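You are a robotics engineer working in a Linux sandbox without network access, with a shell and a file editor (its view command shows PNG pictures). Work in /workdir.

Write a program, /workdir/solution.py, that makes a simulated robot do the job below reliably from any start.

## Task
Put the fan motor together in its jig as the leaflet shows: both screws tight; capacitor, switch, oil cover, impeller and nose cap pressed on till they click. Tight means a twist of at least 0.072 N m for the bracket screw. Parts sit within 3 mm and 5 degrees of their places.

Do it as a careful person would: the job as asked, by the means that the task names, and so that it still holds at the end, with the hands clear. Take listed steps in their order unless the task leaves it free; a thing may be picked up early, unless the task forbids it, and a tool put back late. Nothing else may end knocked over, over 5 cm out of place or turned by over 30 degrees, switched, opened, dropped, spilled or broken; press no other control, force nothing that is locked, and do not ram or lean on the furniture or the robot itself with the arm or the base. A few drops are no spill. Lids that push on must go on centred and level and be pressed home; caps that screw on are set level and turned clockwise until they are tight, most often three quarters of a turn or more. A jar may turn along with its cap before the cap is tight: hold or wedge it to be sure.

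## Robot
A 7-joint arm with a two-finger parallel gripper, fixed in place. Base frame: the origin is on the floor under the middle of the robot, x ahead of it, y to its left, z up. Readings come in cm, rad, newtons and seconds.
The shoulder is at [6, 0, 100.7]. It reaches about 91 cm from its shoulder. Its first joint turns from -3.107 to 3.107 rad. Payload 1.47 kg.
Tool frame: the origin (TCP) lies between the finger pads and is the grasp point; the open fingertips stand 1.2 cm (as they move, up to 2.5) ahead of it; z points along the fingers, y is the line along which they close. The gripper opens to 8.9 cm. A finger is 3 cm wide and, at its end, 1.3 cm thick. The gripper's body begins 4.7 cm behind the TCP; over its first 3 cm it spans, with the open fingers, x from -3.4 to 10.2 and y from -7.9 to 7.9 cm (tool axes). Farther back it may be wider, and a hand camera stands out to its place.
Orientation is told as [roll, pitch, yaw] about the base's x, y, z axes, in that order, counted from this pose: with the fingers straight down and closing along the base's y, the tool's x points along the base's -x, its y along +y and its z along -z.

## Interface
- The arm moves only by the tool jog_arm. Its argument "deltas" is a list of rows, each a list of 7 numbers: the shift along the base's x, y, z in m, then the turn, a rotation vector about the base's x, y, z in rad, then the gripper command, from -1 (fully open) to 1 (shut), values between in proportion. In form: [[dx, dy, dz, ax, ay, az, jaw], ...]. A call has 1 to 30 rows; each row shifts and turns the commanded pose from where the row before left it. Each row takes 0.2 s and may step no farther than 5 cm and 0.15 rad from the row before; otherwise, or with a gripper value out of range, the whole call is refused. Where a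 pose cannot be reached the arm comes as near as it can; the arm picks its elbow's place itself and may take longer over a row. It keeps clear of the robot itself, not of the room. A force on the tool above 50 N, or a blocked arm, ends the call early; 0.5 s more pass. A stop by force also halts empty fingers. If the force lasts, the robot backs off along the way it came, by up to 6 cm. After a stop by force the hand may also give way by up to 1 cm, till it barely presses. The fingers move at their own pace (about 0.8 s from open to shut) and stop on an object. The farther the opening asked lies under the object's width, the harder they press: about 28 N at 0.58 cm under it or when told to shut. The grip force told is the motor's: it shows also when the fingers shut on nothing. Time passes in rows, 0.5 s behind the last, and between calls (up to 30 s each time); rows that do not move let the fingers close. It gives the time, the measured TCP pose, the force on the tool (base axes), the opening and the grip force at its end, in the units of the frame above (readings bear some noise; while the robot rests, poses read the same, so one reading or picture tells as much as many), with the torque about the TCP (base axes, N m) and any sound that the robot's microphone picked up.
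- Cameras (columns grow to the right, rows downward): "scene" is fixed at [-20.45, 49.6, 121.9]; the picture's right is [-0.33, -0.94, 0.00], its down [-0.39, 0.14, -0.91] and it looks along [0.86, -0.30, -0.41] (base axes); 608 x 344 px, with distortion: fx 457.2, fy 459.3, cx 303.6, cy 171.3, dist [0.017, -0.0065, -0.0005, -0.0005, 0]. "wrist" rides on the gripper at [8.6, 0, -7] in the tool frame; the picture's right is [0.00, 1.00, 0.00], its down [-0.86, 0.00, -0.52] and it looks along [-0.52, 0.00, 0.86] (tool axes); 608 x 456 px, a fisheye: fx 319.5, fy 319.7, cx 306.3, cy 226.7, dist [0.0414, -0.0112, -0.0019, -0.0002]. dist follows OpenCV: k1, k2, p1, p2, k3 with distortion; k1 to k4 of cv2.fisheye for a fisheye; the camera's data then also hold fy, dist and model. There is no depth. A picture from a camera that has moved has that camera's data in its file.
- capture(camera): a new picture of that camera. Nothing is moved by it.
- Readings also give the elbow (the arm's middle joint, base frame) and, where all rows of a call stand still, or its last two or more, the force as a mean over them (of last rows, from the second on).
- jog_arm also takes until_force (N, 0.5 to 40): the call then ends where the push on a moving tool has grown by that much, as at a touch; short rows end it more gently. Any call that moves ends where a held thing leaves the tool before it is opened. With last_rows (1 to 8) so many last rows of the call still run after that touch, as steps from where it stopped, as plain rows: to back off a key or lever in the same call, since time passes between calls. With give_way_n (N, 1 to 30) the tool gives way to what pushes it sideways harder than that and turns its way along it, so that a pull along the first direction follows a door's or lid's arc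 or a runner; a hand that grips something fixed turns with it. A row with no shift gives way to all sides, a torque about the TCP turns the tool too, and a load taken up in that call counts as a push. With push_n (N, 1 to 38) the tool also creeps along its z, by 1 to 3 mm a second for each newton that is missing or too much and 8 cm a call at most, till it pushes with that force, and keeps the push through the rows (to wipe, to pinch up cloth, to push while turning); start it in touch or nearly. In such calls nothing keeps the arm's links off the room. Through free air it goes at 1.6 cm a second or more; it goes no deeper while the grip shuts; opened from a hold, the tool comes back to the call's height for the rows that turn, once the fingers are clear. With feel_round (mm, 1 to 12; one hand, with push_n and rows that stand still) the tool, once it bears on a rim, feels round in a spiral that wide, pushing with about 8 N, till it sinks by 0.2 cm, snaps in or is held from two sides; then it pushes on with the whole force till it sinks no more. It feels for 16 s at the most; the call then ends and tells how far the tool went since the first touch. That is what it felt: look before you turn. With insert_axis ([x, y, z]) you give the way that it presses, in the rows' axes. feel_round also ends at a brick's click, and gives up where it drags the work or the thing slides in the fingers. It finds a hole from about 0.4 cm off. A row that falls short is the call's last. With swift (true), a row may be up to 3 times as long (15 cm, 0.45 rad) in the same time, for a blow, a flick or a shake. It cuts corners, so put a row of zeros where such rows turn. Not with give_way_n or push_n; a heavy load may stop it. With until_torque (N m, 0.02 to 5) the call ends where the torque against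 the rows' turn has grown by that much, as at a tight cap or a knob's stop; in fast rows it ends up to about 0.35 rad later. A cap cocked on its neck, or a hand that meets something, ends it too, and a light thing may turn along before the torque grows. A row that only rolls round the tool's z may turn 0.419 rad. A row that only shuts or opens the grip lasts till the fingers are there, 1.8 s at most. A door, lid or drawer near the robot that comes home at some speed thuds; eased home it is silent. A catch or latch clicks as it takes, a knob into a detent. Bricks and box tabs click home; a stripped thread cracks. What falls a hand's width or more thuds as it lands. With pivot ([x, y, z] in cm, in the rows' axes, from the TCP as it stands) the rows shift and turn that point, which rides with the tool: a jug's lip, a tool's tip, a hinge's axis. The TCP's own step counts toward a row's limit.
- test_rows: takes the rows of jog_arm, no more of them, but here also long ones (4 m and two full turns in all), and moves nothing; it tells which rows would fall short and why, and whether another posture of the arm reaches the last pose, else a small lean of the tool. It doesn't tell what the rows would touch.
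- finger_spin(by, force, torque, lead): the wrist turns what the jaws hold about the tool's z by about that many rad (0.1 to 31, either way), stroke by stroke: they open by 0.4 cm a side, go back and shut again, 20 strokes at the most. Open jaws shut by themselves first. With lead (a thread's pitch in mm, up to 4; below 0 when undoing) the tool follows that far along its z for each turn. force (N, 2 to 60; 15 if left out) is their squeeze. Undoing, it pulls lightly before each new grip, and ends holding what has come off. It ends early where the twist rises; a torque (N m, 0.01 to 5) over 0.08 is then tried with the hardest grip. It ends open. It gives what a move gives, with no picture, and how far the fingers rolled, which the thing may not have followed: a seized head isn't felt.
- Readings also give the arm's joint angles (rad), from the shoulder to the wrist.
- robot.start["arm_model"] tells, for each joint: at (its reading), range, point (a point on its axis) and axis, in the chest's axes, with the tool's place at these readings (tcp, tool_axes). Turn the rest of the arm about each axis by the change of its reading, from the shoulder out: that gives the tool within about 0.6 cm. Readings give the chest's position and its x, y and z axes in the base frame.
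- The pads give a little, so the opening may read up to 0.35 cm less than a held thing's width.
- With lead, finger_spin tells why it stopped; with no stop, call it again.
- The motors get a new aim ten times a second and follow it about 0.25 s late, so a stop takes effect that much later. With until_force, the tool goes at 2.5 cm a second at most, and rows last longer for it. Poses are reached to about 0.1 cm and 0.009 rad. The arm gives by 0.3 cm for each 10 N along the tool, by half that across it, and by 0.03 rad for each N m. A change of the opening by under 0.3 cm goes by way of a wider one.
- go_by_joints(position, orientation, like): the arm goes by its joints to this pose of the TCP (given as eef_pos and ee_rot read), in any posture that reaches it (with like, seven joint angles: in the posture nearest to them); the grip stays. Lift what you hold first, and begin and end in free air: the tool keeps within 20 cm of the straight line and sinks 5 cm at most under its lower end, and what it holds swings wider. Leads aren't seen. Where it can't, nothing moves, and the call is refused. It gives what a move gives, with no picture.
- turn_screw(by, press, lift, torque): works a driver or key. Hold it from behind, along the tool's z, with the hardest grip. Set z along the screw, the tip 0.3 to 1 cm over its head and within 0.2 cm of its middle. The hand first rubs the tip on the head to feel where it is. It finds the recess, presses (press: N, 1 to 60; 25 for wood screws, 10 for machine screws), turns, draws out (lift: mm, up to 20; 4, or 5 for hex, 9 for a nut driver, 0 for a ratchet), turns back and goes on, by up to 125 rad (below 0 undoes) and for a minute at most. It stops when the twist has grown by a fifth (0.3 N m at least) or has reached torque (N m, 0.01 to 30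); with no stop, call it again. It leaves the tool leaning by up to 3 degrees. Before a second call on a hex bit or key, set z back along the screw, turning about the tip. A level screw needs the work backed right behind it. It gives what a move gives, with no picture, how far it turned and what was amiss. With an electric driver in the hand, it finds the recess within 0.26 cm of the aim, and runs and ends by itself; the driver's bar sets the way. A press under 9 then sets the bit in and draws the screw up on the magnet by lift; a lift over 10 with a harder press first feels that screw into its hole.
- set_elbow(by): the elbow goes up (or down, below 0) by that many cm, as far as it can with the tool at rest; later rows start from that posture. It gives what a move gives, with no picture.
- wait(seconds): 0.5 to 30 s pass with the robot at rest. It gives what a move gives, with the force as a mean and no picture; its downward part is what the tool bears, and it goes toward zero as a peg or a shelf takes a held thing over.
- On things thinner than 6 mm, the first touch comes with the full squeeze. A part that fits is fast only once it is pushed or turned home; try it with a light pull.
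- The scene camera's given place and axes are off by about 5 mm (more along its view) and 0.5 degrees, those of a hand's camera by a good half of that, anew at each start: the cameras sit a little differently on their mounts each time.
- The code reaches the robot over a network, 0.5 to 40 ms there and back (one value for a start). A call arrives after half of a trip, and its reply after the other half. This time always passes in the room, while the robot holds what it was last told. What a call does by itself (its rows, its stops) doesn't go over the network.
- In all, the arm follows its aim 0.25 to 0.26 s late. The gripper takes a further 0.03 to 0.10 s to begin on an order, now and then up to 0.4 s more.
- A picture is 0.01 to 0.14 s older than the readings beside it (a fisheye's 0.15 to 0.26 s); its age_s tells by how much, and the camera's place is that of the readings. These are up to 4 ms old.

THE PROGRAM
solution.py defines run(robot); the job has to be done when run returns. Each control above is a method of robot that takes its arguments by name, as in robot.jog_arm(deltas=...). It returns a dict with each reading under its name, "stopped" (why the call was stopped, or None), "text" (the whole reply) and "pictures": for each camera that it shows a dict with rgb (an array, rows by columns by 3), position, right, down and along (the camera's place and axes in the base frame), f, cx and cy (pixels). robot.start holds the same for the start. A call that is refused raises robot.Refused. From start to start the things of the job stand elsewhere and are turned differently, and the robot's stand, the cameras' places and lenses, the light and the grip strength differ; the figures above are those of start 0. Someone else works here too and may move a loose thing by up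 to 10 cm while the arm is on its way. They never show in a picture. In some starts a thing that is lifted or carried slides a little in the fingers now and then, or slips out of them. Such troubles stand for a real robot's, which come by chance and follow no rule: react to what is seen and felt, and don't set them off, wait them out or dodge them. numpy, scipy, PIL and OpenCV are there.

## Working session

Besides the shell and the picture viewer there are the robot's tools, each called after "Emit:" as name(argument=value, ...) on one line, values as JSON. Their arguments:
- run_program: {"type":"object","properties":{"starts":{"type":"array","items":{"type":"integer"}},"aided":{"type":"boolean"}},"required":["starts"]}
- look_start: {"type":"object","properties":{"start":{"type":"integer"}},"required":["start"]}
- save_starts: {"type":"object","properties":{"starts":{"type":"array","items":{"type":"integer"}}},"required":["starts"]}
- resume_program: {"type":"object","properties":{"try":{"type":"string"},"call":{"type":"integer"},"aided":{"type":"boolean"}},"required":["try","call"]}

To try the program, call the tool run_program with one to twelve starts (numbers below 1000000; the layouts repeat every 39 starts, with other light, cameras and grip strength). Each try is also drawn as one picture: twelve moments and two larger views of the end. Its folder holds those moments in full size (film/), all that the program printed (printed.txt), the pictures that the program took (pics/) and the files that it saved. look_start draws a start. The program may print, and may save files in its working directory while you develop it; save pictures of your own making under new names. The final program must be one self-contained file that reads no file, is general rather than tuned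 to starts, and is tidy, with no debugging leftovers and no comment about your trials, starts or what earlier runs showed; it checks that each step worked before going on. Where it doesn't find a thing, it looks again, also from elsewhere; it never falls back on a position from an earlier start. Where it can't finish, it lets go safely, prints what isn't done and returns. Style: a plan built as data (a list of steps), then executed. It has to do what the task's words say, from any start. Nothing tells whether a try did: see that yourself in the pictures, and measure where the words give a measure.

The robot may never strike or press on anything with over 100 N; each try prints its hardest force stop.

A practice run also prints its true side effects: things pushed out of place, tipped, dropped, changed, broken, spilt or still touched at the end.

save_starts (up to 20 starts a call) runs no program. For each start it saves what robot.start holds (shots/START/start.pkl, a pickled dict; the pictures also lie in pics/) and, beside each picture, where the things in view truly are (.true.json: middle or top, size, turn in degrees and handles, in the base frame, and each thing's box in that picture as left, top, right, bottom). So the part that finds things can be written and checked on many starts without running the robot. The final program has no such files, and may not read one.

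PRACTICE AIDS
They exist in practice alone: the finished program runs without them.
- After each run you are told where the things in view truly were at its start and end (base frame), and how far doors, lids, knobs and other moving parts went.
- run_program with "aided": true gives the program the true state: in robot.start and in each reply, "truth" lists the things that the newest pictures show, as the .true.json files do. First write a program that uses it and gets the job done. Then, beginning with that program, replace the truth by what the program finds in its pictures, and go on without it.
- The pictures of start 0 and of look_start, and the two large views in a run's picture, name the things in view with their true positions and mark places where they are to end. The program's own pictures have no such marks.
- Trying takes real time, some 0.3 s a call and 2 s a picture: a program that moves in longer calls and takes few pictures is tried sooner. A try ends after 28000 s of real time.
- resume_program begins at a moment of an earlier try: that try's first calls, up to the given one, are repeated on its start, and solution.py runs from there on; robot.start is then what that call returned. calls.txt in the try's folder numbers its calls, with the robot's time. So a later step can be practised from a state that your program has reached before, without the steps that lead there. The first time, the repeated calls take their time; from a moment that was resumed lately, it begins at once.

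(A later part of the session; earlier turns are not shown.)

```bash
cd /workdir && ls runs | tail -20 && wc -l src/*.py
```

```text
042_start79
043_start41
043_start42
043_start55
043_start7
044_start42
045_start42
046_start41
047_start42
047_start43
047_start49
047_start59
048_start42
048_start48
048_start50
048_start51
048_start52
048_start53
048_start54
048_start78
   261 src/10_geometry.py
   120 src/20_kit.py
   207 src/30_arm.py
    58 src/35_relief.py
   133 src/40_view.py
   150 src/50_fit.py
   193 src/55_find.py
   238 src/60_grips.py
   260 src/70_cell.py
   531 src/80_work.py
    33 src/90_plan.py
  2184 total
```

```bash
cd /workdir && python dev/odd.py 048 | cut -c1-220 | head -150; grep CAL runs/048*/log.txt | cut -c1-900
```

```text
== 048_start42
[62] examine second screw v20 True .22 [29.03 4.81 1.21] tilt .0 te [-.01 -.01 .01] tilt 0
[113] GONE switch v31
[113] ## Trouble in fitting the switch: the switch has moved.
[589] CAL snug k4 46 F20 back 104 .022:*42>62 .030:*9>53 .040:*16>44 .050:*27>37 .060:*1>34 .070:*1>33 .080:-74>30
[659] run_down True L-.00 -(z.00 w.88 F20)[13,152] L-.01 *87(z-.05 w.87 F19)[9,152] H.36 L-.02 *87(z-.05 w.91 F19)[8,152] H.38
[915] run_down False L-.00 -(z-.03 w.89 F20)[8,44] L-.00 -(z-.05 w.89 F19)[8,-72] L-.02 -(z-.02 w.86 F19)[9,35] L-.02 -(z-.04 w.88 F20)[9,31] L-.00 -(z-.06 w.87 F20)[9,29
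[915] ## The second screw could not be felt to be tight.
[1095] align v150 True .47 yaw -.5 [np.float64(-1.0425632334063473)]
== 048_start48
[334] examine spacer v71 False .19 [ 9.39 -9.29 .51] tilt .0 te [ 4.61 -3.97 -.01] tilt 0
[572] CAL snug k4 156 F22 back -144 .022:*54>161 .030:*7>153 .040:*1>152 .050:*3>150 .060:*6>147 .070:-74>140
[768] run_down False L-.01 -(z-.05 w.88 F23)[154,133] L-.01 -(z-.04 w.89 F22)[154,131] L-.02 -(z-.02 w.86 F22)[154,130] L-.02 -(z-.03 w.87 F22)[154,129] L-.01 -(z-.03 w.8
[768] ## The first screw could not be felt to be tight.
[1027] run_down False L-.01 -(z-.05 w.87 F22)[140,125] L-.02 -(z-.01 w.88 F23)[59,126] L-.00 -(z-.04 w.87 F23)[127,125] L-.00 -(z-.03 w.86 F23)[125,126] L-.02 -(z-.03 w.8
[1027] ## The second screw could not be felt to be tight.
[1171] ## Traceback (most recent call last):
File "solution.py", line 2081, in fit_part
transfer = self.fetch(thing, shifted(self.seat(step), step.drop * EZ))
File "solution.py", line 1996, in fetch
self.hands.pick(thing, transfer)
~~~~~~~~~~~~~~~^^^^^^^^^^^^^^^^^
File "solution.py", line 2201, in g
r=f(self,*a,**k)
File "solution.py", line 1704, in pick
cell.hold, self.outline, self.width = inverse(arm.tool) @ gripped.pose, traced(gripped, view, cell.others()), arm.opening
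~~~~~~^^^^^^^^^^^^^^^^^^^^^^^^^^^^^^
File "solution.py", line 2253, in traced
r=_traced(t,v,o); _L('gripped v%d'%_G['n'],'look %.2f fit %.2f n %d'%(*_G['shares'][-2:],len(r[0])),_err(t)); return r
~^^^
TypeError: 'NoneType' object is not subscriptable

== 048_start50
[668] CAL snug k4 None F27 back -139 .022:*49>None .030:*3>168 .040:*8>160 .050:*9>152 .060:*4>150 .070:*1>None .080:*13>143 .090:*73>141
[743] run_down True L-.00 L-.02 *26(z-.03 w.90 F27)[55,135] H.37 L-.02 *36(z-.05 w.88 F26)[55,134] H.39
[929] run_down True L-.02 -(z.00 w.93 F26)[-85,134] L-.01 -(z-.02 w.88 F26)[128,134] L-.01 *17(z-.05 w.89 F27)[-101] H.38 L.01 *17(z-.05 w.88 F26)[-100] H.34
[1102] align v163 True .57 yaw -.5 [np.float64(-.019507465254053735)]
== 048_start51
[405] hold v79 w 1.00 True steady .38 slid .44 swung .47 moved [0 0 0.] [0 0 -0.] tilt .0 te [ .01 .05 -1.95] tilt 0
[409] hold v80 w .91 True steady .30 slid .31 swung .45 moved [0 0 0.] [0 0 -0.] tilt .2 te [-.33 -.18 -1.86] tilt 14
[785] lower 96 touches [.17 .05 6.08] F[0 0 0] | [ .06 -.05 6.09] F[0 0 0] | [-.11 .06 6.18] F[0 0 0] | [-.37 .41 .49] F[0 0 0] | [-.43 -.04 .5 ] F[ 0 0 -1] | [-.22 .42 .
[785] ## Trouble in fitting the rotor: the rotor does not go in.
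[790] hold v81 w 1.01 False steady .18 slid .19 swung .24 moved [0 0 0.] [0 0 -0.] tilt .1 te [-.98 -.98 -.62] tilt 83
[792] ## Trouble in fitting the rotor: the rotor did not meet the bench.
[797] hold v82 w 1.01 False steady .18 slid .19 swung .25 moved [0 0 0.] [0 0 -0.] tilt .1 te [-1.03 -.96 -.62] tilt 83
[799] ## Trouble in fitting the rotor: the rotor did not meet the bench.
[804] hold v83 w 1.01 False steady .18 slid .19 swung .28 moved [0 0 0.] [0 0 -0.] tilt .1 te [-1.02 -1.05 -.64] tilt 83
[806] ## Trouble in fitting the rotor: the rotor did not meet the bench.
[811] hold v84 w 1.01 False steady .17 slid .18 swung .28 moved [0 0 0.] [0 0 -0.] tilt .1 te [-1. -.97 -.69] tilt 83
[813] ## Trouble in fitting the rotor: the rotor did not meet the bench.
[818] hold v85 w 1.01 False steady .17 slid .19 swung .28 moved [0 0 0.] [0 0 -0.] tilt .1 te [-.96 -.97 -.73] tilt 82
[820] ## Trouble in fitting the rotor: the rotor did not meet the bench.
[825] hold v86 w 1.01 False steady .17 slid .19 swung .26 moved [0 0 0.] [0 0 -0.] tilt .1 te [-1.03 -1.03 -.66] tilt 82
[827] ## Trouble in fitting the rotor: the rotor did not meet the bench.
[832] hold v87 w 1.01 True steady .17 slid .21 swung .27 moved [ 0 -.01 .2 ] [0 0 0.] tilt .1 te [-.97 -1.02 -.43] tilt 82
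[834] ## Trouble in fitting the rotor: the rotor did not meet the bench.
[834] ## Stopped: the rotor did not meet the bench. Not done: fitting the rotor, fitting the spacer, fitting the top bracket, fitting the first screw, fitting the second 
[839] hold v88 w 1.01 False steady .19 slid .20 swung .25 moved [0 0 0.] [ 0 0 0.] tilt .1 te [-1.01 -1.04 -.54] tilt 82
== 048_start52
[409] examine top bracket v87 False .14 [-26.49 22.37 .82] tilt .0
[436] examine top bracket v94 True .25 [-24.33 29.03 .82] tilt .0
[436] ## Trouble in fitting the top bracket: there is no way to take the top bracket.
[455] ## Trouble in fitting the top bracket: there is no way to take the top bracket.
[474] ## Trouble in fitting the top bracket: there is no way to take the top bracket.
[569] ## Stopped: there is no way to take the top bracket. Not done: fitting the top bracket, fitting the first screw, fitting the second screw, fitting the flanged bush,
== 048_start53
[254] ## Trouble in fitting the capacitor: a pose is out of reach.
[566] inspect v114 first screw True score .13 [0 0 0.] tilt .0 te [-.01 -.07 0 ] tilt 0 foot [.05 .08]
[680] CAL snug k4 -78 F28 back -19 .022:*20>-40 .030:*30>-71 .040:*16>-80 .050:*24>-87 .060:*1>-89 .070:*30>-91 .080:-75>-96
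[736] run_down True L-.01 *16(z-.03 w.86 F27)[-100] H.38 L-.02 *45(z-.01 w.88 F27)[-101] H.39
[938] run_down True L-.01 *77(z-.06 w.88 F27)[-125,-100] H.61 L.01 -(z-.04 w.88 F27)[111,-100] L.01 -(z-.04 w.89 F28)[-162,-100] L-.00 L-.01 *19(z.00 w.89 F27)[-146,-100]
[1104] align v162 True .57 yaw .5 [np.float64(.027010841440098635)]
== 048_start54
[292] GONE stator v63
[292] ## Trouble in fitting the stator: the stator has moved.
[616] CAL snug k4 38 F28 back 97 .022:*39>58 .030:*16>44 .040:*4>40 .050:*7>32 .060:*1>29 .070:*6>27 .080:-75>21
[680] run_down True L.01 *20(z-.01 w.89 F27)[121,17] H.36 L-.00 *22(z-.01 w.87 F27)[121,16] H.37
[734] inspect v120 second screw True score .15 [0 0 0.] tilt .0 te [-.07 .02 0 ] tilt 0 foot [.01 .02]
[827] run_down True L-.00 -(z-.05 w.87 F27)[104,17] L-.01 -(z-.02 w.88 F28)[-3,17] L-.00 *46(z-.03 w.88 F27)[76,17] H.34 L-.01 *51(z-.02 w.88 F28)[76,17] H.37
[999] align v156 True .51 yaw -.6 [np.float64(-.992847820638144)]
== 048_start78
[506] inspect v101 first screw True score .14 [ 0 0 0.] tilt .0 te [.09 .07 0 ] tilt 0 foot [ .08 -.04]
[629] CAL snug k4 27 F28 back 87 .022:*54>34 .030:*2>32 .040:*5>26 .050:*3>24 .060:*16>14 .070:*14>13 .080:*18>12 .090:*22>10
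[686] run_down True L-.03 *28(z-.01 w.88 F28)[-50,4] H.38 L-.01 *28(z-.02 w.87 F28)[-50,3] H.38
[864] run_down True L-.02 *18(z-.03 w.93 F27)[-21,5] H.64 L-.01 -(z-.04 w.86 F27)[-131,5] L-.03 *2(z-.01 w.91 F27)[-105,5] H.39 L-.00 L-.00 *15(z-.04 w.88 F28)[-103,5] H.
[1039] align v149 True .57 yaw -.3 [np.float64(-.01755095613897751)]
runs/048_start42/log.txt:  [589] CAL snug k4 46 F20 back 104 0.022:*42>62 0.030:*9>53 0.040:*16>44 0.050:*27>37 0.060:*1>34 0.070:*1>33 0.080:-74>30
runs/048_start48/log.txt:  [572] CAL snug k4 156 F22 back -144 0.022:*54>161 0.030:*7>153 0.040:*1>152 0.050:*3>150 0.060:*6>147 0.070:-74>140
runs/048_start50/log.txt:  [668] CAL snug k4 None F27 back -139 0.022:*49>None 0.030:*3>168 0.040:*8>160 0.050:*9>152 0.060:*4>150 0.070:*1>None 0.080:*13>143 0.090:*73>141
runs/048_start53/log.txt:  [680] CAL snug k4 -78 F28 back -19 0.022:*20>-40 0.030:*30>-71 0.040:*16>-80 0.050:*24>-87 0.060:*1>-89 0.070:*30>-91 0.080:-75>-96
runs/048_start54/log.txt:  [616] CAL snug k4 38 F28 back 97 0.022:*39>58 0.030:*16>44 0.040:*4>40 0.050:*7>32 0.060:*1>29 0.070:*6>27 0.080:-75>21
runs/048_start78/log.txt:  [629] CAL snug k4 27 F28 back 87 0.022:*54>34 0.030:*2>32 0.040:*5>26 0.050:*3>24 0.060:*16>14 0.070:*14>13 0.080:*18>12 0.090:*22>10
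```

```bash
cd /workdir && sed -n 1,300p src/80_work.py
```

```text
# ---------------------------------------------------------------- handling parts

@dataclass(frozen=True)
class Stocktaking:
    """Finds the bench and the things on it."""

    def __str__(self):
        return "finding the parts"


@dataclass(frozen=True)
class Fitting:
    """Puts a part on the motor. Its place is told from another part's axis and from the jig's plate."""
    part: str
    on: str
    place: tuple
    depth: float                # how far above its place it first meets the motor
    drop: float = 0.0           # how far above its place it is let go
    shaft: float = None         # down to this height it follows the rotor's shaft, however that leans
    finish: str = None          # "click" or "screw"
    snug: float = 0.0           # from this height above its place it takes a push
    straddle: float = 0.0       # the fingers' opening for pressing it

    def __str__(self):
        return f"fitting the {self.part}"


@dataclass(frozen=True)
class Aligning:
    """Turns a fitted part, by its hub, till it points along the foot bracket."""
    part: str
    hub: float                  # the hub's width
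    height: float               # above this height over the part's foot the fingers have room

    def __str__(self):
        return f"aligning the {self.part}"


PLATE = TABLE + 1.2
SCREW_TRAVEL, HEAD, TIGHT = 0.5, 0.36, 0.08
STROKE, ASTRIDE = 90 * DEG, 1.7     # the hand's roll in one stroke on a screw, and its opening between strokes
PECKS = np.concatenate([np.zeros((2, 3))] + [radius * ring(np.arange(count) * step * DEG) for radius, count, step in
                                             ((0.06, 3, 120), (0.11, 6, 60), (0.18, 8, 135), (0.26, 9, 160))])


class Hands:
    """Takes parts, carries them and sets them down."""

    def __init__(self, cell):
        self.cell, self.arm = cell, cell.arm
        self.transfer, self.down = None, EZ     # how the part was taken, and which way was down in the tool's axes
        self.outline, self.width = None, 0.0    # its edges as the camera saw them then, and the fingers' opening

    def site(self, kind, place, without, fits=FITS):
        if kind.reversible and place[2, 2] < -0.5:
            place = place @ pose(kind.middle, turn(np.pi * EY)) @ pose(-kind.middle)
        return Site(kind, place, self.cell.relief(*without), self.arm.chain, fits)

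    def pick(self, thing, transfer):
        """Takes a thing as a transfer tells, after a last look from just above it."""
        cell, arm, fit_, width = self.cell, self.arm, transfer.fits[0], transfer.grips.width
        thing.pose, grip = transfer.poses[0], transfer.grip @ pose(fit_.aside * EY)
        arm.grip(fit_.opening(width))
        cell.travel(thing.pose @ grip @ pose(-2.5 * EZ))
        view = cell.view()
        share = fit([thing], [view], cell.others(thing), (0.04, 0.04, 0, 0, 0, 0.02), (5, 4, 3, 3), worth=6)
        if cell.gone(thing, [view]) or share < 0.28:
            raise Trouble(f"the {thing.name} has moved")
        goal = thing.pose @ grip
        if arm.jog(goal, 0.15, until_force=4) and norm(arm.tool[:3, 3] - goal[:3, 3]) > 0.15:
            raise Trouble(f"the fingers met something beside the {thing.name}")
        arm.trim(goal, 0.06, 2)
        hold = inverse(arm.tool) @ thing.pose
        hold[1, 3] = inverse(transfer.grip)[1, 3]
        arm.grip(0)
        if not width - 0.45 - 0.7 * transfer.grips.endwise < arm.opening < width + 0.2 or arm.opening < 0.12:
            raise Trouble(f"the fingers did not close on the {thing.name}")
        cell.held, cell.hold, self.transfer, self.down = thing, hold, transfer, -arm.tool[2, :3]
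        view, gripped = cell.view(), Thing(thing.name, thing.kind, arm.tool @ hold)
        slack = (0.2 if fit_.aside else 0.07, 0.05, 0.04, 0, 0, 0.015)
        fit([gripped], [view], cell.others(), slack, (6, 5, 4, 3, 3, 3), self.hold_axes(-EZ), self.pinch, 6)
        cell.hold, self.outline, self.width = inverse(arm.tool) @ gripped.pose, traced(gripped, view, cell.others()), arm.opening
        if arm.jog(shifted(arm.aim, 2.5 * EZ), 0.3, until_force=12):
            raise Trouble(f"the {thing.name} is stuck")
        if not self.check_hold():
            arm.jog(shifted(arm.aim, -2.5 * EZ), 0.15, until_force=2.5)
            self.let_go(fit_.opening(width))
            raise Trouble(f"the {thing.name} has slipped in the fingers")

    @property
    def pinch(self):
        return apply(self.arm.tool, EZ * (fingertip(self.arm.opening) - 0.5))

    def hold_axes(self, down):
        across = self.arm.tool[:3, 1]
        down = unit(down - across * (down @ across))
        return np.c_[cross(across, down), across, down]

    def check_hold(self):
        """Looks how the part sits in the fingers: as it did, or slid down between them, or swung round."""
        cell, view = self.cell, self.cell.view()
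        thing, tool = cell.held, self.arm.tool

        def tried(slack, down=-EZ, slide=0.0, twist=0.0):
            axes = self.hold_axes(down)
            place = nudged(tool @ cell.hold, np.r_[axes[:, 2] * slide, axes[:, 1] * twist], self.pinch)
            trial = Thing(thing.name, thing.kind, place, self.outline)
            return fit([trial], [view], cell.others(), slack, (5, 4, 3, 2, 2, 2), axes, self.pinch, 12), trial.pose

        steady = tried((0.02, 0.02, 0.01, 0, 0, 0.005))[0]
        slid, place = max((tried((0.03, 0.03, 0.3, 0, 0, 0.01), down, slide)
                           for down in (-EZ, tool[:3, :3] @ self.down) for slide in (0.2, 0.6, 1.1)), key=first)
        swung = max(tried((0.1, 0.05, 0.3, 0.01, 0.2, 0.03), -EZ, *start)[0]
                    for start in product((0, 0.5), (-0.5, -0.2, 0.2, 0.5)))
        has_slid = slid > 1.2 * steady
        firm = (slid if has_slid else steady) > max(0.2, 0.65 * swung) and self.arm.opening > self.width - 0.25
        if firm:
            cell.hold, self.down = inverse(tool) @ place if has_slid else cell.hold, -tool[2, :3]
        return firm

    def height_over(self, place):
        return (self.arm.tool @ self.cell.hold)[2, 3] - place[2, 3]

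    def let_go(self, opening):
        """Opens the fingers and draws them back."""
        cell, arm = self.cell, self.arm
        cell.held.pose, cell.held = arm.tool @ cell.hold, None
        arm.grip(opening)
        arm.jog(arm.aim @ pose(-2.5 * EZ), 0.5)

    def set_down(self, place, opening):
        """Sets the held part on the bench."""
        cell, arm = self.cell, self.arm
        cell.travel(shifted(place, 2 * EZ) @ inverse(cell.hold))
        self.check_hold()
        arm.jog(shifted(place, 0.5 * EZ) @ inverse(cell.hold), 0.3, until_force=4)
        if not arm.jog(shifted(arm.aim, -2 * EZ), 0.08, until_force=2.5):
            raise Trouble(f"the {cell.held.name} did not meet the bench")
        self.let_go(opening)

    def set_aside(self):
        """Sets the held part down on a free stretch of the bench: as it can lie, or else as it is held."""
        cell, grips, index = self.cell, self.transfer.grips, np.array([self.transfer.index])
        for rests in (None, [(self.arm.tool @ inverse(self.transfer.grip))[:3, :3]]):
            for sites in spare_sites(cell.held.kind, cell.relief(), self.arm.chain, rests=rests):
                cost, which, fit_, site = min(((*site.best(grips, index)[:, 0], site) for site in sites),
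                                              key=first, default=(np.inf, 0, 0, None))
                if cost < np.inf:
                    return self.set_down(site.poses[int(which)], FITS[int(fit_)].opening(grips.width))
        raise Trouble(f"there is no place to put the {cell.held.name} down")

    def push(self, force, depth):
        """Pushes down with a force, by a depth at most. Returns how far the hand sank."""
        before = self.arm.tool[2, 3]
        self.arm.jog(shifted(self.arm.aim, -EZ * (depth + 0.03 * force)), 0.06, until_force=force)
        return before - self.arm.tool[2, 3]

    def lower(self, path, step):
        """Lowers the held part along a path of its poses, feeling round wherever it bears too early."""
        cell, arm, end, clicks = self.cell, self.arm, path[-1], self.arm.clicks
        tools = [place @ inverse(cell.hold) for place in path]
        if not step.drop:
            tools.append(shifted(tools[-1], -0.45 * EZ))
        heights = [tool[2, 3] for tool in tools][::-1]
        offset, centre, lowest, pecks = 0 * EZ, 0 * EZ, np.inf, 0
        arm.jog(tools[0], 0.3, until_force=4)
        arm.trim(tools[0])
        while pecks < len(PECKS):
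            ahead = [tool for tool in tools if tool[2, 3] < arm.aim[2, 3] - 0.02]
            touched = any(arm.jog(shifted(tool, offset), 0.08, until_force=3) for tool in ahead)
            height = self.height_over(end)
            if step.snug and height < step.snug and arm.clicks == clicks:
                if self.push(9, height + 0.2) > 0.085 or height < 0.25 or step.shaft is not None:
                    if arm.clicks == clicks:
                        self.push(20, self.height_over(end) + 0.4)
                    if arm.clicks > clicks or step.shaft is not None:
                        return
                    break
            if not touched or height < 0.17 or arm.clicks > clicks:
                return
            if height < lowest - 0.25:
                centre, lowest, pecks = offset, height, 0
            rise = 0.3 if step.snug else 0.18
            offset, pecks, z = centre + PECKS[pecks], pecks + 1, arm.tool[2, 3] + rise
            again = pose([np.interp(z, heights, [tool[i, 3] for tool in tools][::-1]) for i in (0, 1)] + [z], tools[0][:3, :3])
            arm.jog(shifted(arm.aim, rise * EZ))
            arm.jog(shifted(again, offset))
            arm.trim(shifted(again, offset), 0.035, 1)
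        raise Trouble(f"the {step.part} does not go in")

    def upright_pose(self, point, opening, without, bearings):
        """A pose for the upright hand with its fingertips at a point, with the most room round it."""
        tools = pose(point + EZ * fingertip(opening), aimed(np.array(bearings), 0.0))
        joints, strain = self.arm.chain.strains(tools)
        room = sum(self.cell.relief(*without).headroom(tools, hand_points(opening), margin) > -0.25 for margin in (0, 0.3, 0.8))
        merit = np.where(np.abs(joints[:, 6]) < 2.1, room - 0.2 * strain, -9)
        if merit.max() < 0.5:
            raise Trouble("the hand has no room over the motor")
        return tools[merit.argmax()]

    def press(self, thing, step, seat, clicks):
        """Presses a part home from above: once, and then harder till more than so many clicks have been heard."""
        arm, opening, skin = self.arm, step.straddle, thing.kind.shape.skin(0.1)
        top = apply(seat, EZ * skin[np.abs(skin[:, 1]) >= opening / 2, 2].max())
        bearings = heading(self.cell.things["foot bracket"].pose) + np.arange(4) * 90 * DEG
        goal = self.upright_pose(top, opening, [thing, self.cell.things["rotor"]][:1 + (not opening)], bearings)
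        arm.grip(opening)
        self.cell.travel(shifted(goal, (thing.pose[2, 3] - seat[2, 3] + 1.5) * EZ))
        arm.trim(arm.aim)
        arm.jog(shifted(goal, -0.5 * EZ), 0.08, until_force=3)
        for force in (22, 30, 38):
            self.push(force, max(0, arm.tool[2, 3] - goal[2, 3]) + 0.3)
            arm.jog(shifted(arm.tool, 0.3 * EZ))
            if arm.clicks > clicks:
                break
        arm.jog(shifted(arm.aim, 2 * EZ))

    def feel(self, goal, opening):
        """Brings the fingertips down near a pose till they touch. Returns how far above the pose's they are then."""
        arm = self.arm
        arm.grip(opening)
        arm.jog(shifted(goal, 0.4 * EZ), 0.3, until_force=3)
        if not arm.jog(shifted(goal, -0.7 * EZ), 0.05, until_force=2.5):
            raise Trouble("the fingertips feel nothing")
        return arm.tool[2, 3] - goal[2, 3] + fingertip(ASTRIDE) - fingertip(opening)

    def wind(self, middle, strokes):
        """Turns a screw by some strokes of the fingertips, and then tries it. Tells whether it resists as a tight one does."""
        arm, start, resists = self.arm, middle @ pose(yaw=-STROKE / 2), False
        arm.jog(shifted(middle, 0.17 * EZ))
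        with suppress(Slip):
            for count in (strokes, 0):
                arm.grip(ASTRIDE)
                arm.jog(start)
                arm.trim(start)
                arm.ratchet(STROKE, count)
            arm.grip(0)
            if arm.opening < 0.3:
                raise Lost("there is no screw between the fingertips")
            resists = arm.follow(start @ pose(yaw=np.linspace(0, STROKE, 5)[1:]), until_torque=TIGHT)
        arm.grip(ASTRIDE)
        arm.jog(shifted(arm.aim, 0.3 * EZ))
        arm.jog(shifted(middle, 1.5 * EZ))
        return resists

    def screw_in(self, screw):
        """Turns a screw in with the fingertips. Tells whether, with its head down, it has twice been felt to be tight."""
        cell, arm, bracket, tight = self.cell, self.arm, self.cell.things["top bracket"], 0
        spot = np.r_[screw.pose[:2, 3], apply(bracket.pose, 1.33 * EZ)[2]]
        middle = self.upright_pose(spot, ASTRIDE, [screw], heading(bracket.pose) + np.array([0, np.pi]))
        arm.grip(ASTRIDE + 0.6)
        cell.travel(shifted(middle, 1.5 * EZ))
        for strokes in (12, 9, 6, 3, 3, 3, 6, 6, 3, 3):
            arm.trim(arm.aim)
            level = self.feel(middle, ASTRIDE + 0.6)
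            if level > 0.35:
                raise Trouble(f"the fingers do not come down beside the {screw.name}")
            if self.wind(shifted(middle, (level + 0.03) * EZ), 3 if tight else strokes):
                tight += self.feel(shifted(middle, (level + 0.6) * EZ), 0.1) + 0.6 < HEAD + 0.12
                arm.jog(shifted(middle, 1.5 * EZ))
            if tight == 2:
                return True
        return False

    def twirl(self, thing, step, angle):
        """Turns a part about the shaft by its hub."""
        arm, opening = self.arm, step.hub + 1.2
        spot = apply(thing.pose, step.height * EZ)
        goal = self.upright_pose(spot, step.hub, [thing], np.arange(12) * 30 * DEG)
        arm.grip(opening)
        self.cell.travel(shifted(goal, 0.3 * EZ))
        arm.trim(goal)
        arm.grip(step.hub - 0.3)
        arm.jog(goal @ pose(yaw=-angle), until_torque=0.3)
        arm.grip(opening)
        arm.jog(shifted(arm.aim, 4 * EZ))


# ---------------------------------------------------------------- the assembly

class Assembly:
    """Carries out steps, each till it is seen to be done."""

    def __init__(self, robot):
        self.cell = Cell(robot)
        self.arm, self.hands = self.cell.arm, Hands(self.cell)
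        self.shunned, self.fast = {}, set()         # grips that failed, and parts that have clicked or been screwed down
        self.clicks = 0                             # the clicks that were heard before the last part was put on

    def seat(self, step):
        things = self.cell.things
        yaw = heading(things["jig" if step.on == "jig" else "foot bracket"].pose)
        return pose((*things[step.on].pose[:2, 3], PLATE), yaw=yaw) @ pose(step.place)

    def path(self, step, axes):
        """A part's poses on its way down to where it is let go."""
        seat, heights = self.seat(step), [step.depth + 0.35, step.drop]
        if step.shaft is not None:
```

```bash
cd /workdir && sed -n 300,531p src/80_work.py; cat src/90_plan.py
```

```text
        if step.shaft is not None:
            heights[1:1] = [h for h in (step.shaft, step.shaft - 0.4) if h > step.drop]
        path = []
        for height in heights:
            place = seat[:3, 3] + height * EZ
            if step.shaft is not None and height >= step.shaft:
                foot, axis = self.cell.things["rotor"].pose[:3, [3, 2]].T
                place = foot + axis * (place[2] - foot[2]) / axis[2]
            path.append(pose(place, axes))
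        return path

    def plan(self, thing, goal, without=()):
        """The next transfer that brings a thing nearer to a pose, as if some things were not there,
        and whether it ends there."""
        start = self.hands.site(thing.kind, thing.pose, [thing, *without], FITS + DRAWING_FITS)
        end = self.hands.site(thing.kind, goal, [thing, *without])
        return plan_transfer(thing.kind, start, end, self.shunned.get(thing.name, ()))

    def plan_removal(self, thing, avoided):
        """A transfer that takes a thing to a free stretch of the bench, away from some points."""
        start = self.hands.site(thing.kind, thing.pose, [thing], FITS + DRAWING_FITS)
        for sites in spare_sites(thing.kind, self.cell.relief(), self.arm.chain, avoided):
            best = Transfer()
            for site in sorted(sites, key=lambda site: abs(site.poses[0, 2, 2] - start.poses[0, 2, 2]))[:12]:
                found = best_transfer(thing.kind, start, site, best.cost - 0.3, self.shunned.get(thing.name, ()))
                best = found if found.grips else best
            if best.grips:
                return best
        return Transfer()

    def obstacle(self, thing, goal, cost):
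        """A loose part whose removal makes a thing's transfer possible or much easier, or None."""
        spots = np.array([thing.middle, apply(goal, thing.kind.middle)])
        near = [(norm((other.middle - spots)[:, :2]).min() - 0.5 * other.kind.size, other) for other in self.cell.loose
                if other is not thing and other.kind is not SCREWDRIVER]
        near = [other for gap, other in sorted(near, key=first) if gap < 12]
        if not near or self.plan(thing, goal, near)[0].cost > min(cost - 1.5, 99):
            return None
        movable = []
        for other in near[:5]:
            if self.plan_removal(other, spots).grips:
                movable.append(other)
                if self.plan(thing, goal, [other])[0].cost < min(cost - 1.5, 99):
                    return other
        return movable[0] if movable and cost == np.inf else None

    @contextmanager
    def trying(self, thing, transfer):
        """Shuns a transfer's grip from now on if it leads to trouble."""
        try:
            yield
        except Trouble:
            self.shunned.setdefault(thing.name, []).append(transfer.grip)
            raise

    def fetch(self, thing, goal):
        """Makes the next move that brings a thing nearer to a pose. Once the hand holds it for that pose,
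        returns the transfer."""
        cell = self.cell
        for other in [other for other in cell.loose if other is not thing and cell.gone(other, cell.seen)]:
            cell.locate(other.name)
        bare, skin = Relief(cell.bench, cell.room.leaflet), thing.kind.shape.skin(0.3)
        obstacle = next((other for other in cell.loose if other is not thing and other.kind is not SCREWDRIVER
                         and bare.adding([other]).headroom(shifted(goal, 0.2 * EZ), skin, 0.3) < 0), None)
        transfer, direct = (Transfer(), False) if obstacle else self.plan(thing, goal)
        if not obstacle and transfer.cost > 4.5:
            obstacle = self.obstacle(thing, goal, transfer.cost)
        if obstacle:
            avoided = np.array([thing.middle, apply(goal, thing.kind.middle)])
            thing = cell.locate(obstacle.name)
            transfer, direct = self.plan_removal(thing, avoided), False
        if not transfer.grips:
            transfer, direct = self.plan_removal(thing, [thing.middle]), False
        if not transfer.grips:
            raise Trouble(f"there is no way to take the {thing.name}")
        with self.trying(thing, transfer):
            self.hands.pick(thing, transfer)
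            if not direct:
                self.hands.set_down(transfer.poses[1], transfer.opening(1))
        return transfer if direct else None

    def put_on(self, thing, step, transfer):
        """Brings the held part down on its place and lets it go."""
        cell, arm, hands = self.cell, self.arm, self.hands
        path = self.path(step, transfer.poses[1][:3, :3])
        cell.travel(shifted(path[0], 1.2 * EZ) @ inverse(cell.hold))
        if not hands.check_hold():
            raise Trouble(f"the {thing.name} does not sit in the fingers as it should")
        self.clicks = arm.clicks
        hands.lower(path, step)
        cell.fitted.append(thing)
        hands.let_go(transfer.opening(1))

    def follow_motor(self, views, parts):
        """Fits the parts that are on the motor to some views: the foot bracket has play in the jig."""
        others, before = self.cell.others(), parts[0].pose
        fit(parts[:1], views, others, (0.2, 0.2, 0, 0, 0, 0.04), (6, 4, 3, 2, 1.5, 1, 1))
        for part in parts[1:]:
            part.pose = parts[0].pose @ inverse(before) @ part.pose
            if part.kind is ROTOR:
                fit([part], views, others, (0.03, 0.03, 0, 0.05, 0.05, 0), (6, 4, 3, 2, 1.5, 1), about=part.pose[:3, 3])
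            else:
                fit([part], views, others, (0.05, 0.05, 0, 0, 0, 0.01), (2, 1.5, 1))

    def inspect(self, step, raised=0.35):
        """Looks at the motor from two sides, or more while in doubt, and makes sure that a part is in its place,
        or raised above it by so much at most."""
        cell, thing = self.cell, self.cell.things[step.part]
        spot, folds = apply(self.seat(step), thing.kind.middle), thing.kind.folds or np.inf
        views = cell.look_round(spot, 19, 1, cell.fitted)
        while len(views) < 4:
            views.append(cell.look_at(spot, 19, unlike=views, without=cell.fitted))
            if cell.fitted[0] is not thing:
                self.follow_motor(views, cell.fitted[:-1])
            seat, trials = self.seat(step), []
            spin = heading(thing.pose) - wrap(heading(thing.pose) - heading(seat), 2 * np.pi / min(folds, 360))
            for height in np.arange(-SCREW_TRAVEL * (thing.kind is SCREW), step.depth + 0.3, 0.5):
                trial = Thing(thing.name, thing.kind, pose(seat[:3, 3] + height * EZ, yaw=spin))
                share = fit([trial], views, cell.others(thing), (0.15, 0.15, 0.3, 0.05, 0.05, 0.05), (5, 4, 3, 2, 1.5, 1))
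                off = inverse(seat) @ trial.pose
                placed = norm(off[:2, 3]) < 0.3 and off[2, 2] > np.cos(8 * DEG) and off[2, 3] < raised
                trials.append((share * colour_match(trial, views, cell.others(thing)) * (1 + 0.15 * placed), placed, trial))
            score, placed, trial = max(trials, key=first)
            if placed and score > 0.14:
                break
        cell.seen, placed, off = views, placed and score > 0.1, inverse(seat) @ trial.pose
        if thing.kind is SCREW:
            thing.pose = shifted(seat, -EZ * SCREW_TRAVEL * (thing in self.fast))
        elif not placed and thing in self.fast:
            thing.pose = pose(seat[:3, 3], yaw=spin)
        elif not placed:
            thing.pose = trial.pose if score > 0.1 else thing.pose
            raise Lost(f"the {thing.name} is not in its place")
        elif thing.kind is ROTOR or off[2, 3] > 0.35:
            thing.pose = trial.pose
        else:
            thing.pose = pose((*trial.pose[:2, 3], seat[2, 3]), yaw=heading(trial.pose))

    def finish(self, step):
        """Makes a part fast that has been let go on the motor, and checks it."""
        thing, clicked = self.cell.things[step.part], self.arm.clicks > self.clicks
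        if step.finish == "screw":
            self.inspect(step)
            if not self.hands.screw_in(thing):
                print(f"The {thing.name} could not be felt to be tight.")
        if step.finish == "click" and not clicked:
            self.inspect(step, step.snug)
        if step.finish == "click" and (step.shaft is None or not clicked):
            self.hands.press(thing, step, self.seat(step), self.clicks)
        if step.finish == "screw" or (step.finish == "click" and self.arm.clicks > self.clicks):
            self.fast.add(thing)
        self.inspect(step)

    def take_stock(self, _):
        self.cell.take_stock(self.cell.learn_bench())
        return True

    def fit_part(self, step):
        """Makes the next move with a part. Tells whether it is fast in its place."""
        if self.cell.things.get(step.part) not in self.cell.fitted:
            thing = self.cell.locate(step.part)
            transfer = self.fetch(thing, shifted(self.seat(step), step.drop * EZ))
            if not transfer:
                return False
            with self.trying(thing, transfer):
                self.put_on(thing, step, transfer)
        self.finish(step)
        return True

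    def align(self, step):
        """Looks which way a fitted part points, and turns it if need be. Tells whether it pointed the right way."""
        cell, thing = self.cell, self.cell.things[step.part]
        views, period = cell.look_round(thing.middle, 24, 2, cell.fitted), 2 * np.pi / thing.kind.folds
        self.follow_motor(views, cell.fitted)
        trials = [Thing(thing.name, thing.kind, thing.pose @ pose(yaw=yaw)) for yaw in np.arange(0, period, 6 * DEG)]
        shares = [fit([trial], views, cell.others(thing), (0.1, 0.1, 0.05, 0, 0, 0.1), (8, 6, 4, 3, 2, 1)) for trial in trials]
        if max(shares) < 0.25:
            raise Trouble(f"the {thing.name} is not to be seen in its place")
        thing.pose = trials[np.argmax(shares)].pose
        off = wrap(heading(cell.things["foot bracket"].pose) - heading(thing.pose), period)
        if abs(off) > 2.5 * DEG:
            self.hands.twirl(thing, step, off)
        return abs(off) <= 2.5 * DEG

    def recover(self):
        """Frees the hand after trouble."""
        cell, arm = self.cell, self.arm
        arm.call("wait", seconds=1.0)
        if cell.held and arm.opening > 0.12:
            self.hands.set_aside()
            return
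        if cell.held:
            place = arm.tool @ cell.hold
            cell.held.pose = shifted(place, -EZ * cell.relief().headroom(place, cell.held.kind.shape.skin(0.3)))
            cell.held = None
        arm.grip(arm.opening + 0.8)
        arm.jog(arm.aim @ pose(-2 * EZ), 0.5)

    def carry_out(self, step):
        """Makes a step's moves till it is done, and starts afresh after trouble."""
        cell, troubles = self.cell, 0
        move = {Stocktaking: self.take_stock, Fitting: self.fit_part, Aligning: self.align}[type(step)]
        for _ in range(16):
            try:
                if troubles and cell.held:
                    self.recover()
                if move(step):
                    return
            except Trouble as trouble:
                print(f"Trouble in {step}: {trouble}.")
                troubles += 1
                if isinstance(trouble, Lost) and cell.fitted[-1] not in self.fast:
                    cell.fitted.pop()
                if troubles > 7:
                    raise
                if not cell.held:
                    with suppress(Trouble):
                        self.recover()
        raise Trouble(f"{step} comes to no end")

    def stand_clear(self):
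        """Puts down what the hand holds and takes the hand away from the bench."""
        cell, arm = self.cell, self.arm
        if cell.held:
            with suppress(Trouble):
                self.recover()
        with suppress(Trouble):
            if cell.held:
                arm.jog(shifted(arm.aim, -EZ * ((arm.tool @ cell.hold)[2, 3] - TABLE)), 0.2, until_force=3)
                self.hands.let_go(arm.opening + 0.8)
            if cell.room:
                cell.travel(cell.bench @ pose((-2, -6, 24), aimed(90 * DEG, 0.0)))


# ---------------------------------------------------------------- the plan

PLAN = [
    Stocktaking(),
    Fitting("foot bracket", "jig", (0, 0, 0), 0.6),
    Fitting("switch", "foot bracket", (0, 4.6, 0.6), 0.7, finish="click", snug=0.95, straddle=1.1),
    Fitting("capacitor", "foot bracket", (0, -4.5, 0.6), 0.7, finish="click", snug=0.95),
    Fitting("plain bush", "foot bracket", (0, 0, 0.4), 0.8),
    Fitting("stator", "foot bracket", (0, 0, 1.35), 3.8),
    Fitting("rotor", "plain bush", (0, 0, 0.45), 4.4),
    Fitting("spacer", "rotor", (0, 0, 4.3), 6.8, drop=0.7, shaft=2.2),
    Fitting("top bracket", "foot bracket", (0, 0, 5.1), 6.0, shaft=4.6),
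    Fitting("first screw", "top bracket", (-4, 0, 5.3), 1.15, finish="screw"),
    Fitting("second screw", "top bracket", (4, 0, 5.3), 1.15, finish="screw"),
    Fitting("flanged bush", "top bracket", (0, 0, 5.55), 5.5, shaft=1.6),
    Fitting("oil cover", "rotor", (0, 0, 6.45), 4.6, shaft=0, finish="click", snug=1.0, straddle=1.4),
    Fitting("impeller", "rotor", (0, 0, 7.8), 3.3, shaft=0, finish="click", snug=2.0, straddle=1.0),
    Fitting("nose cap", "rotor", (0, 0, 10.0), 1.1, shaft=0, finish="click", snug=0.6),
    Aligning("impeller", 3.2, 1.45),
]


def run(robot):
    assembly, left = Assembly(robot), list(PLAN)
    try:
        while left:
            assembly.carry_out(left[0])
            print(f"Done: {left.pop(0)}.")
    except Trouble as trouble:
        print(f"Stopped: {trouble}. Not done: {', '.join(map(str, left))}.")
    assembly.stand_clear()
```

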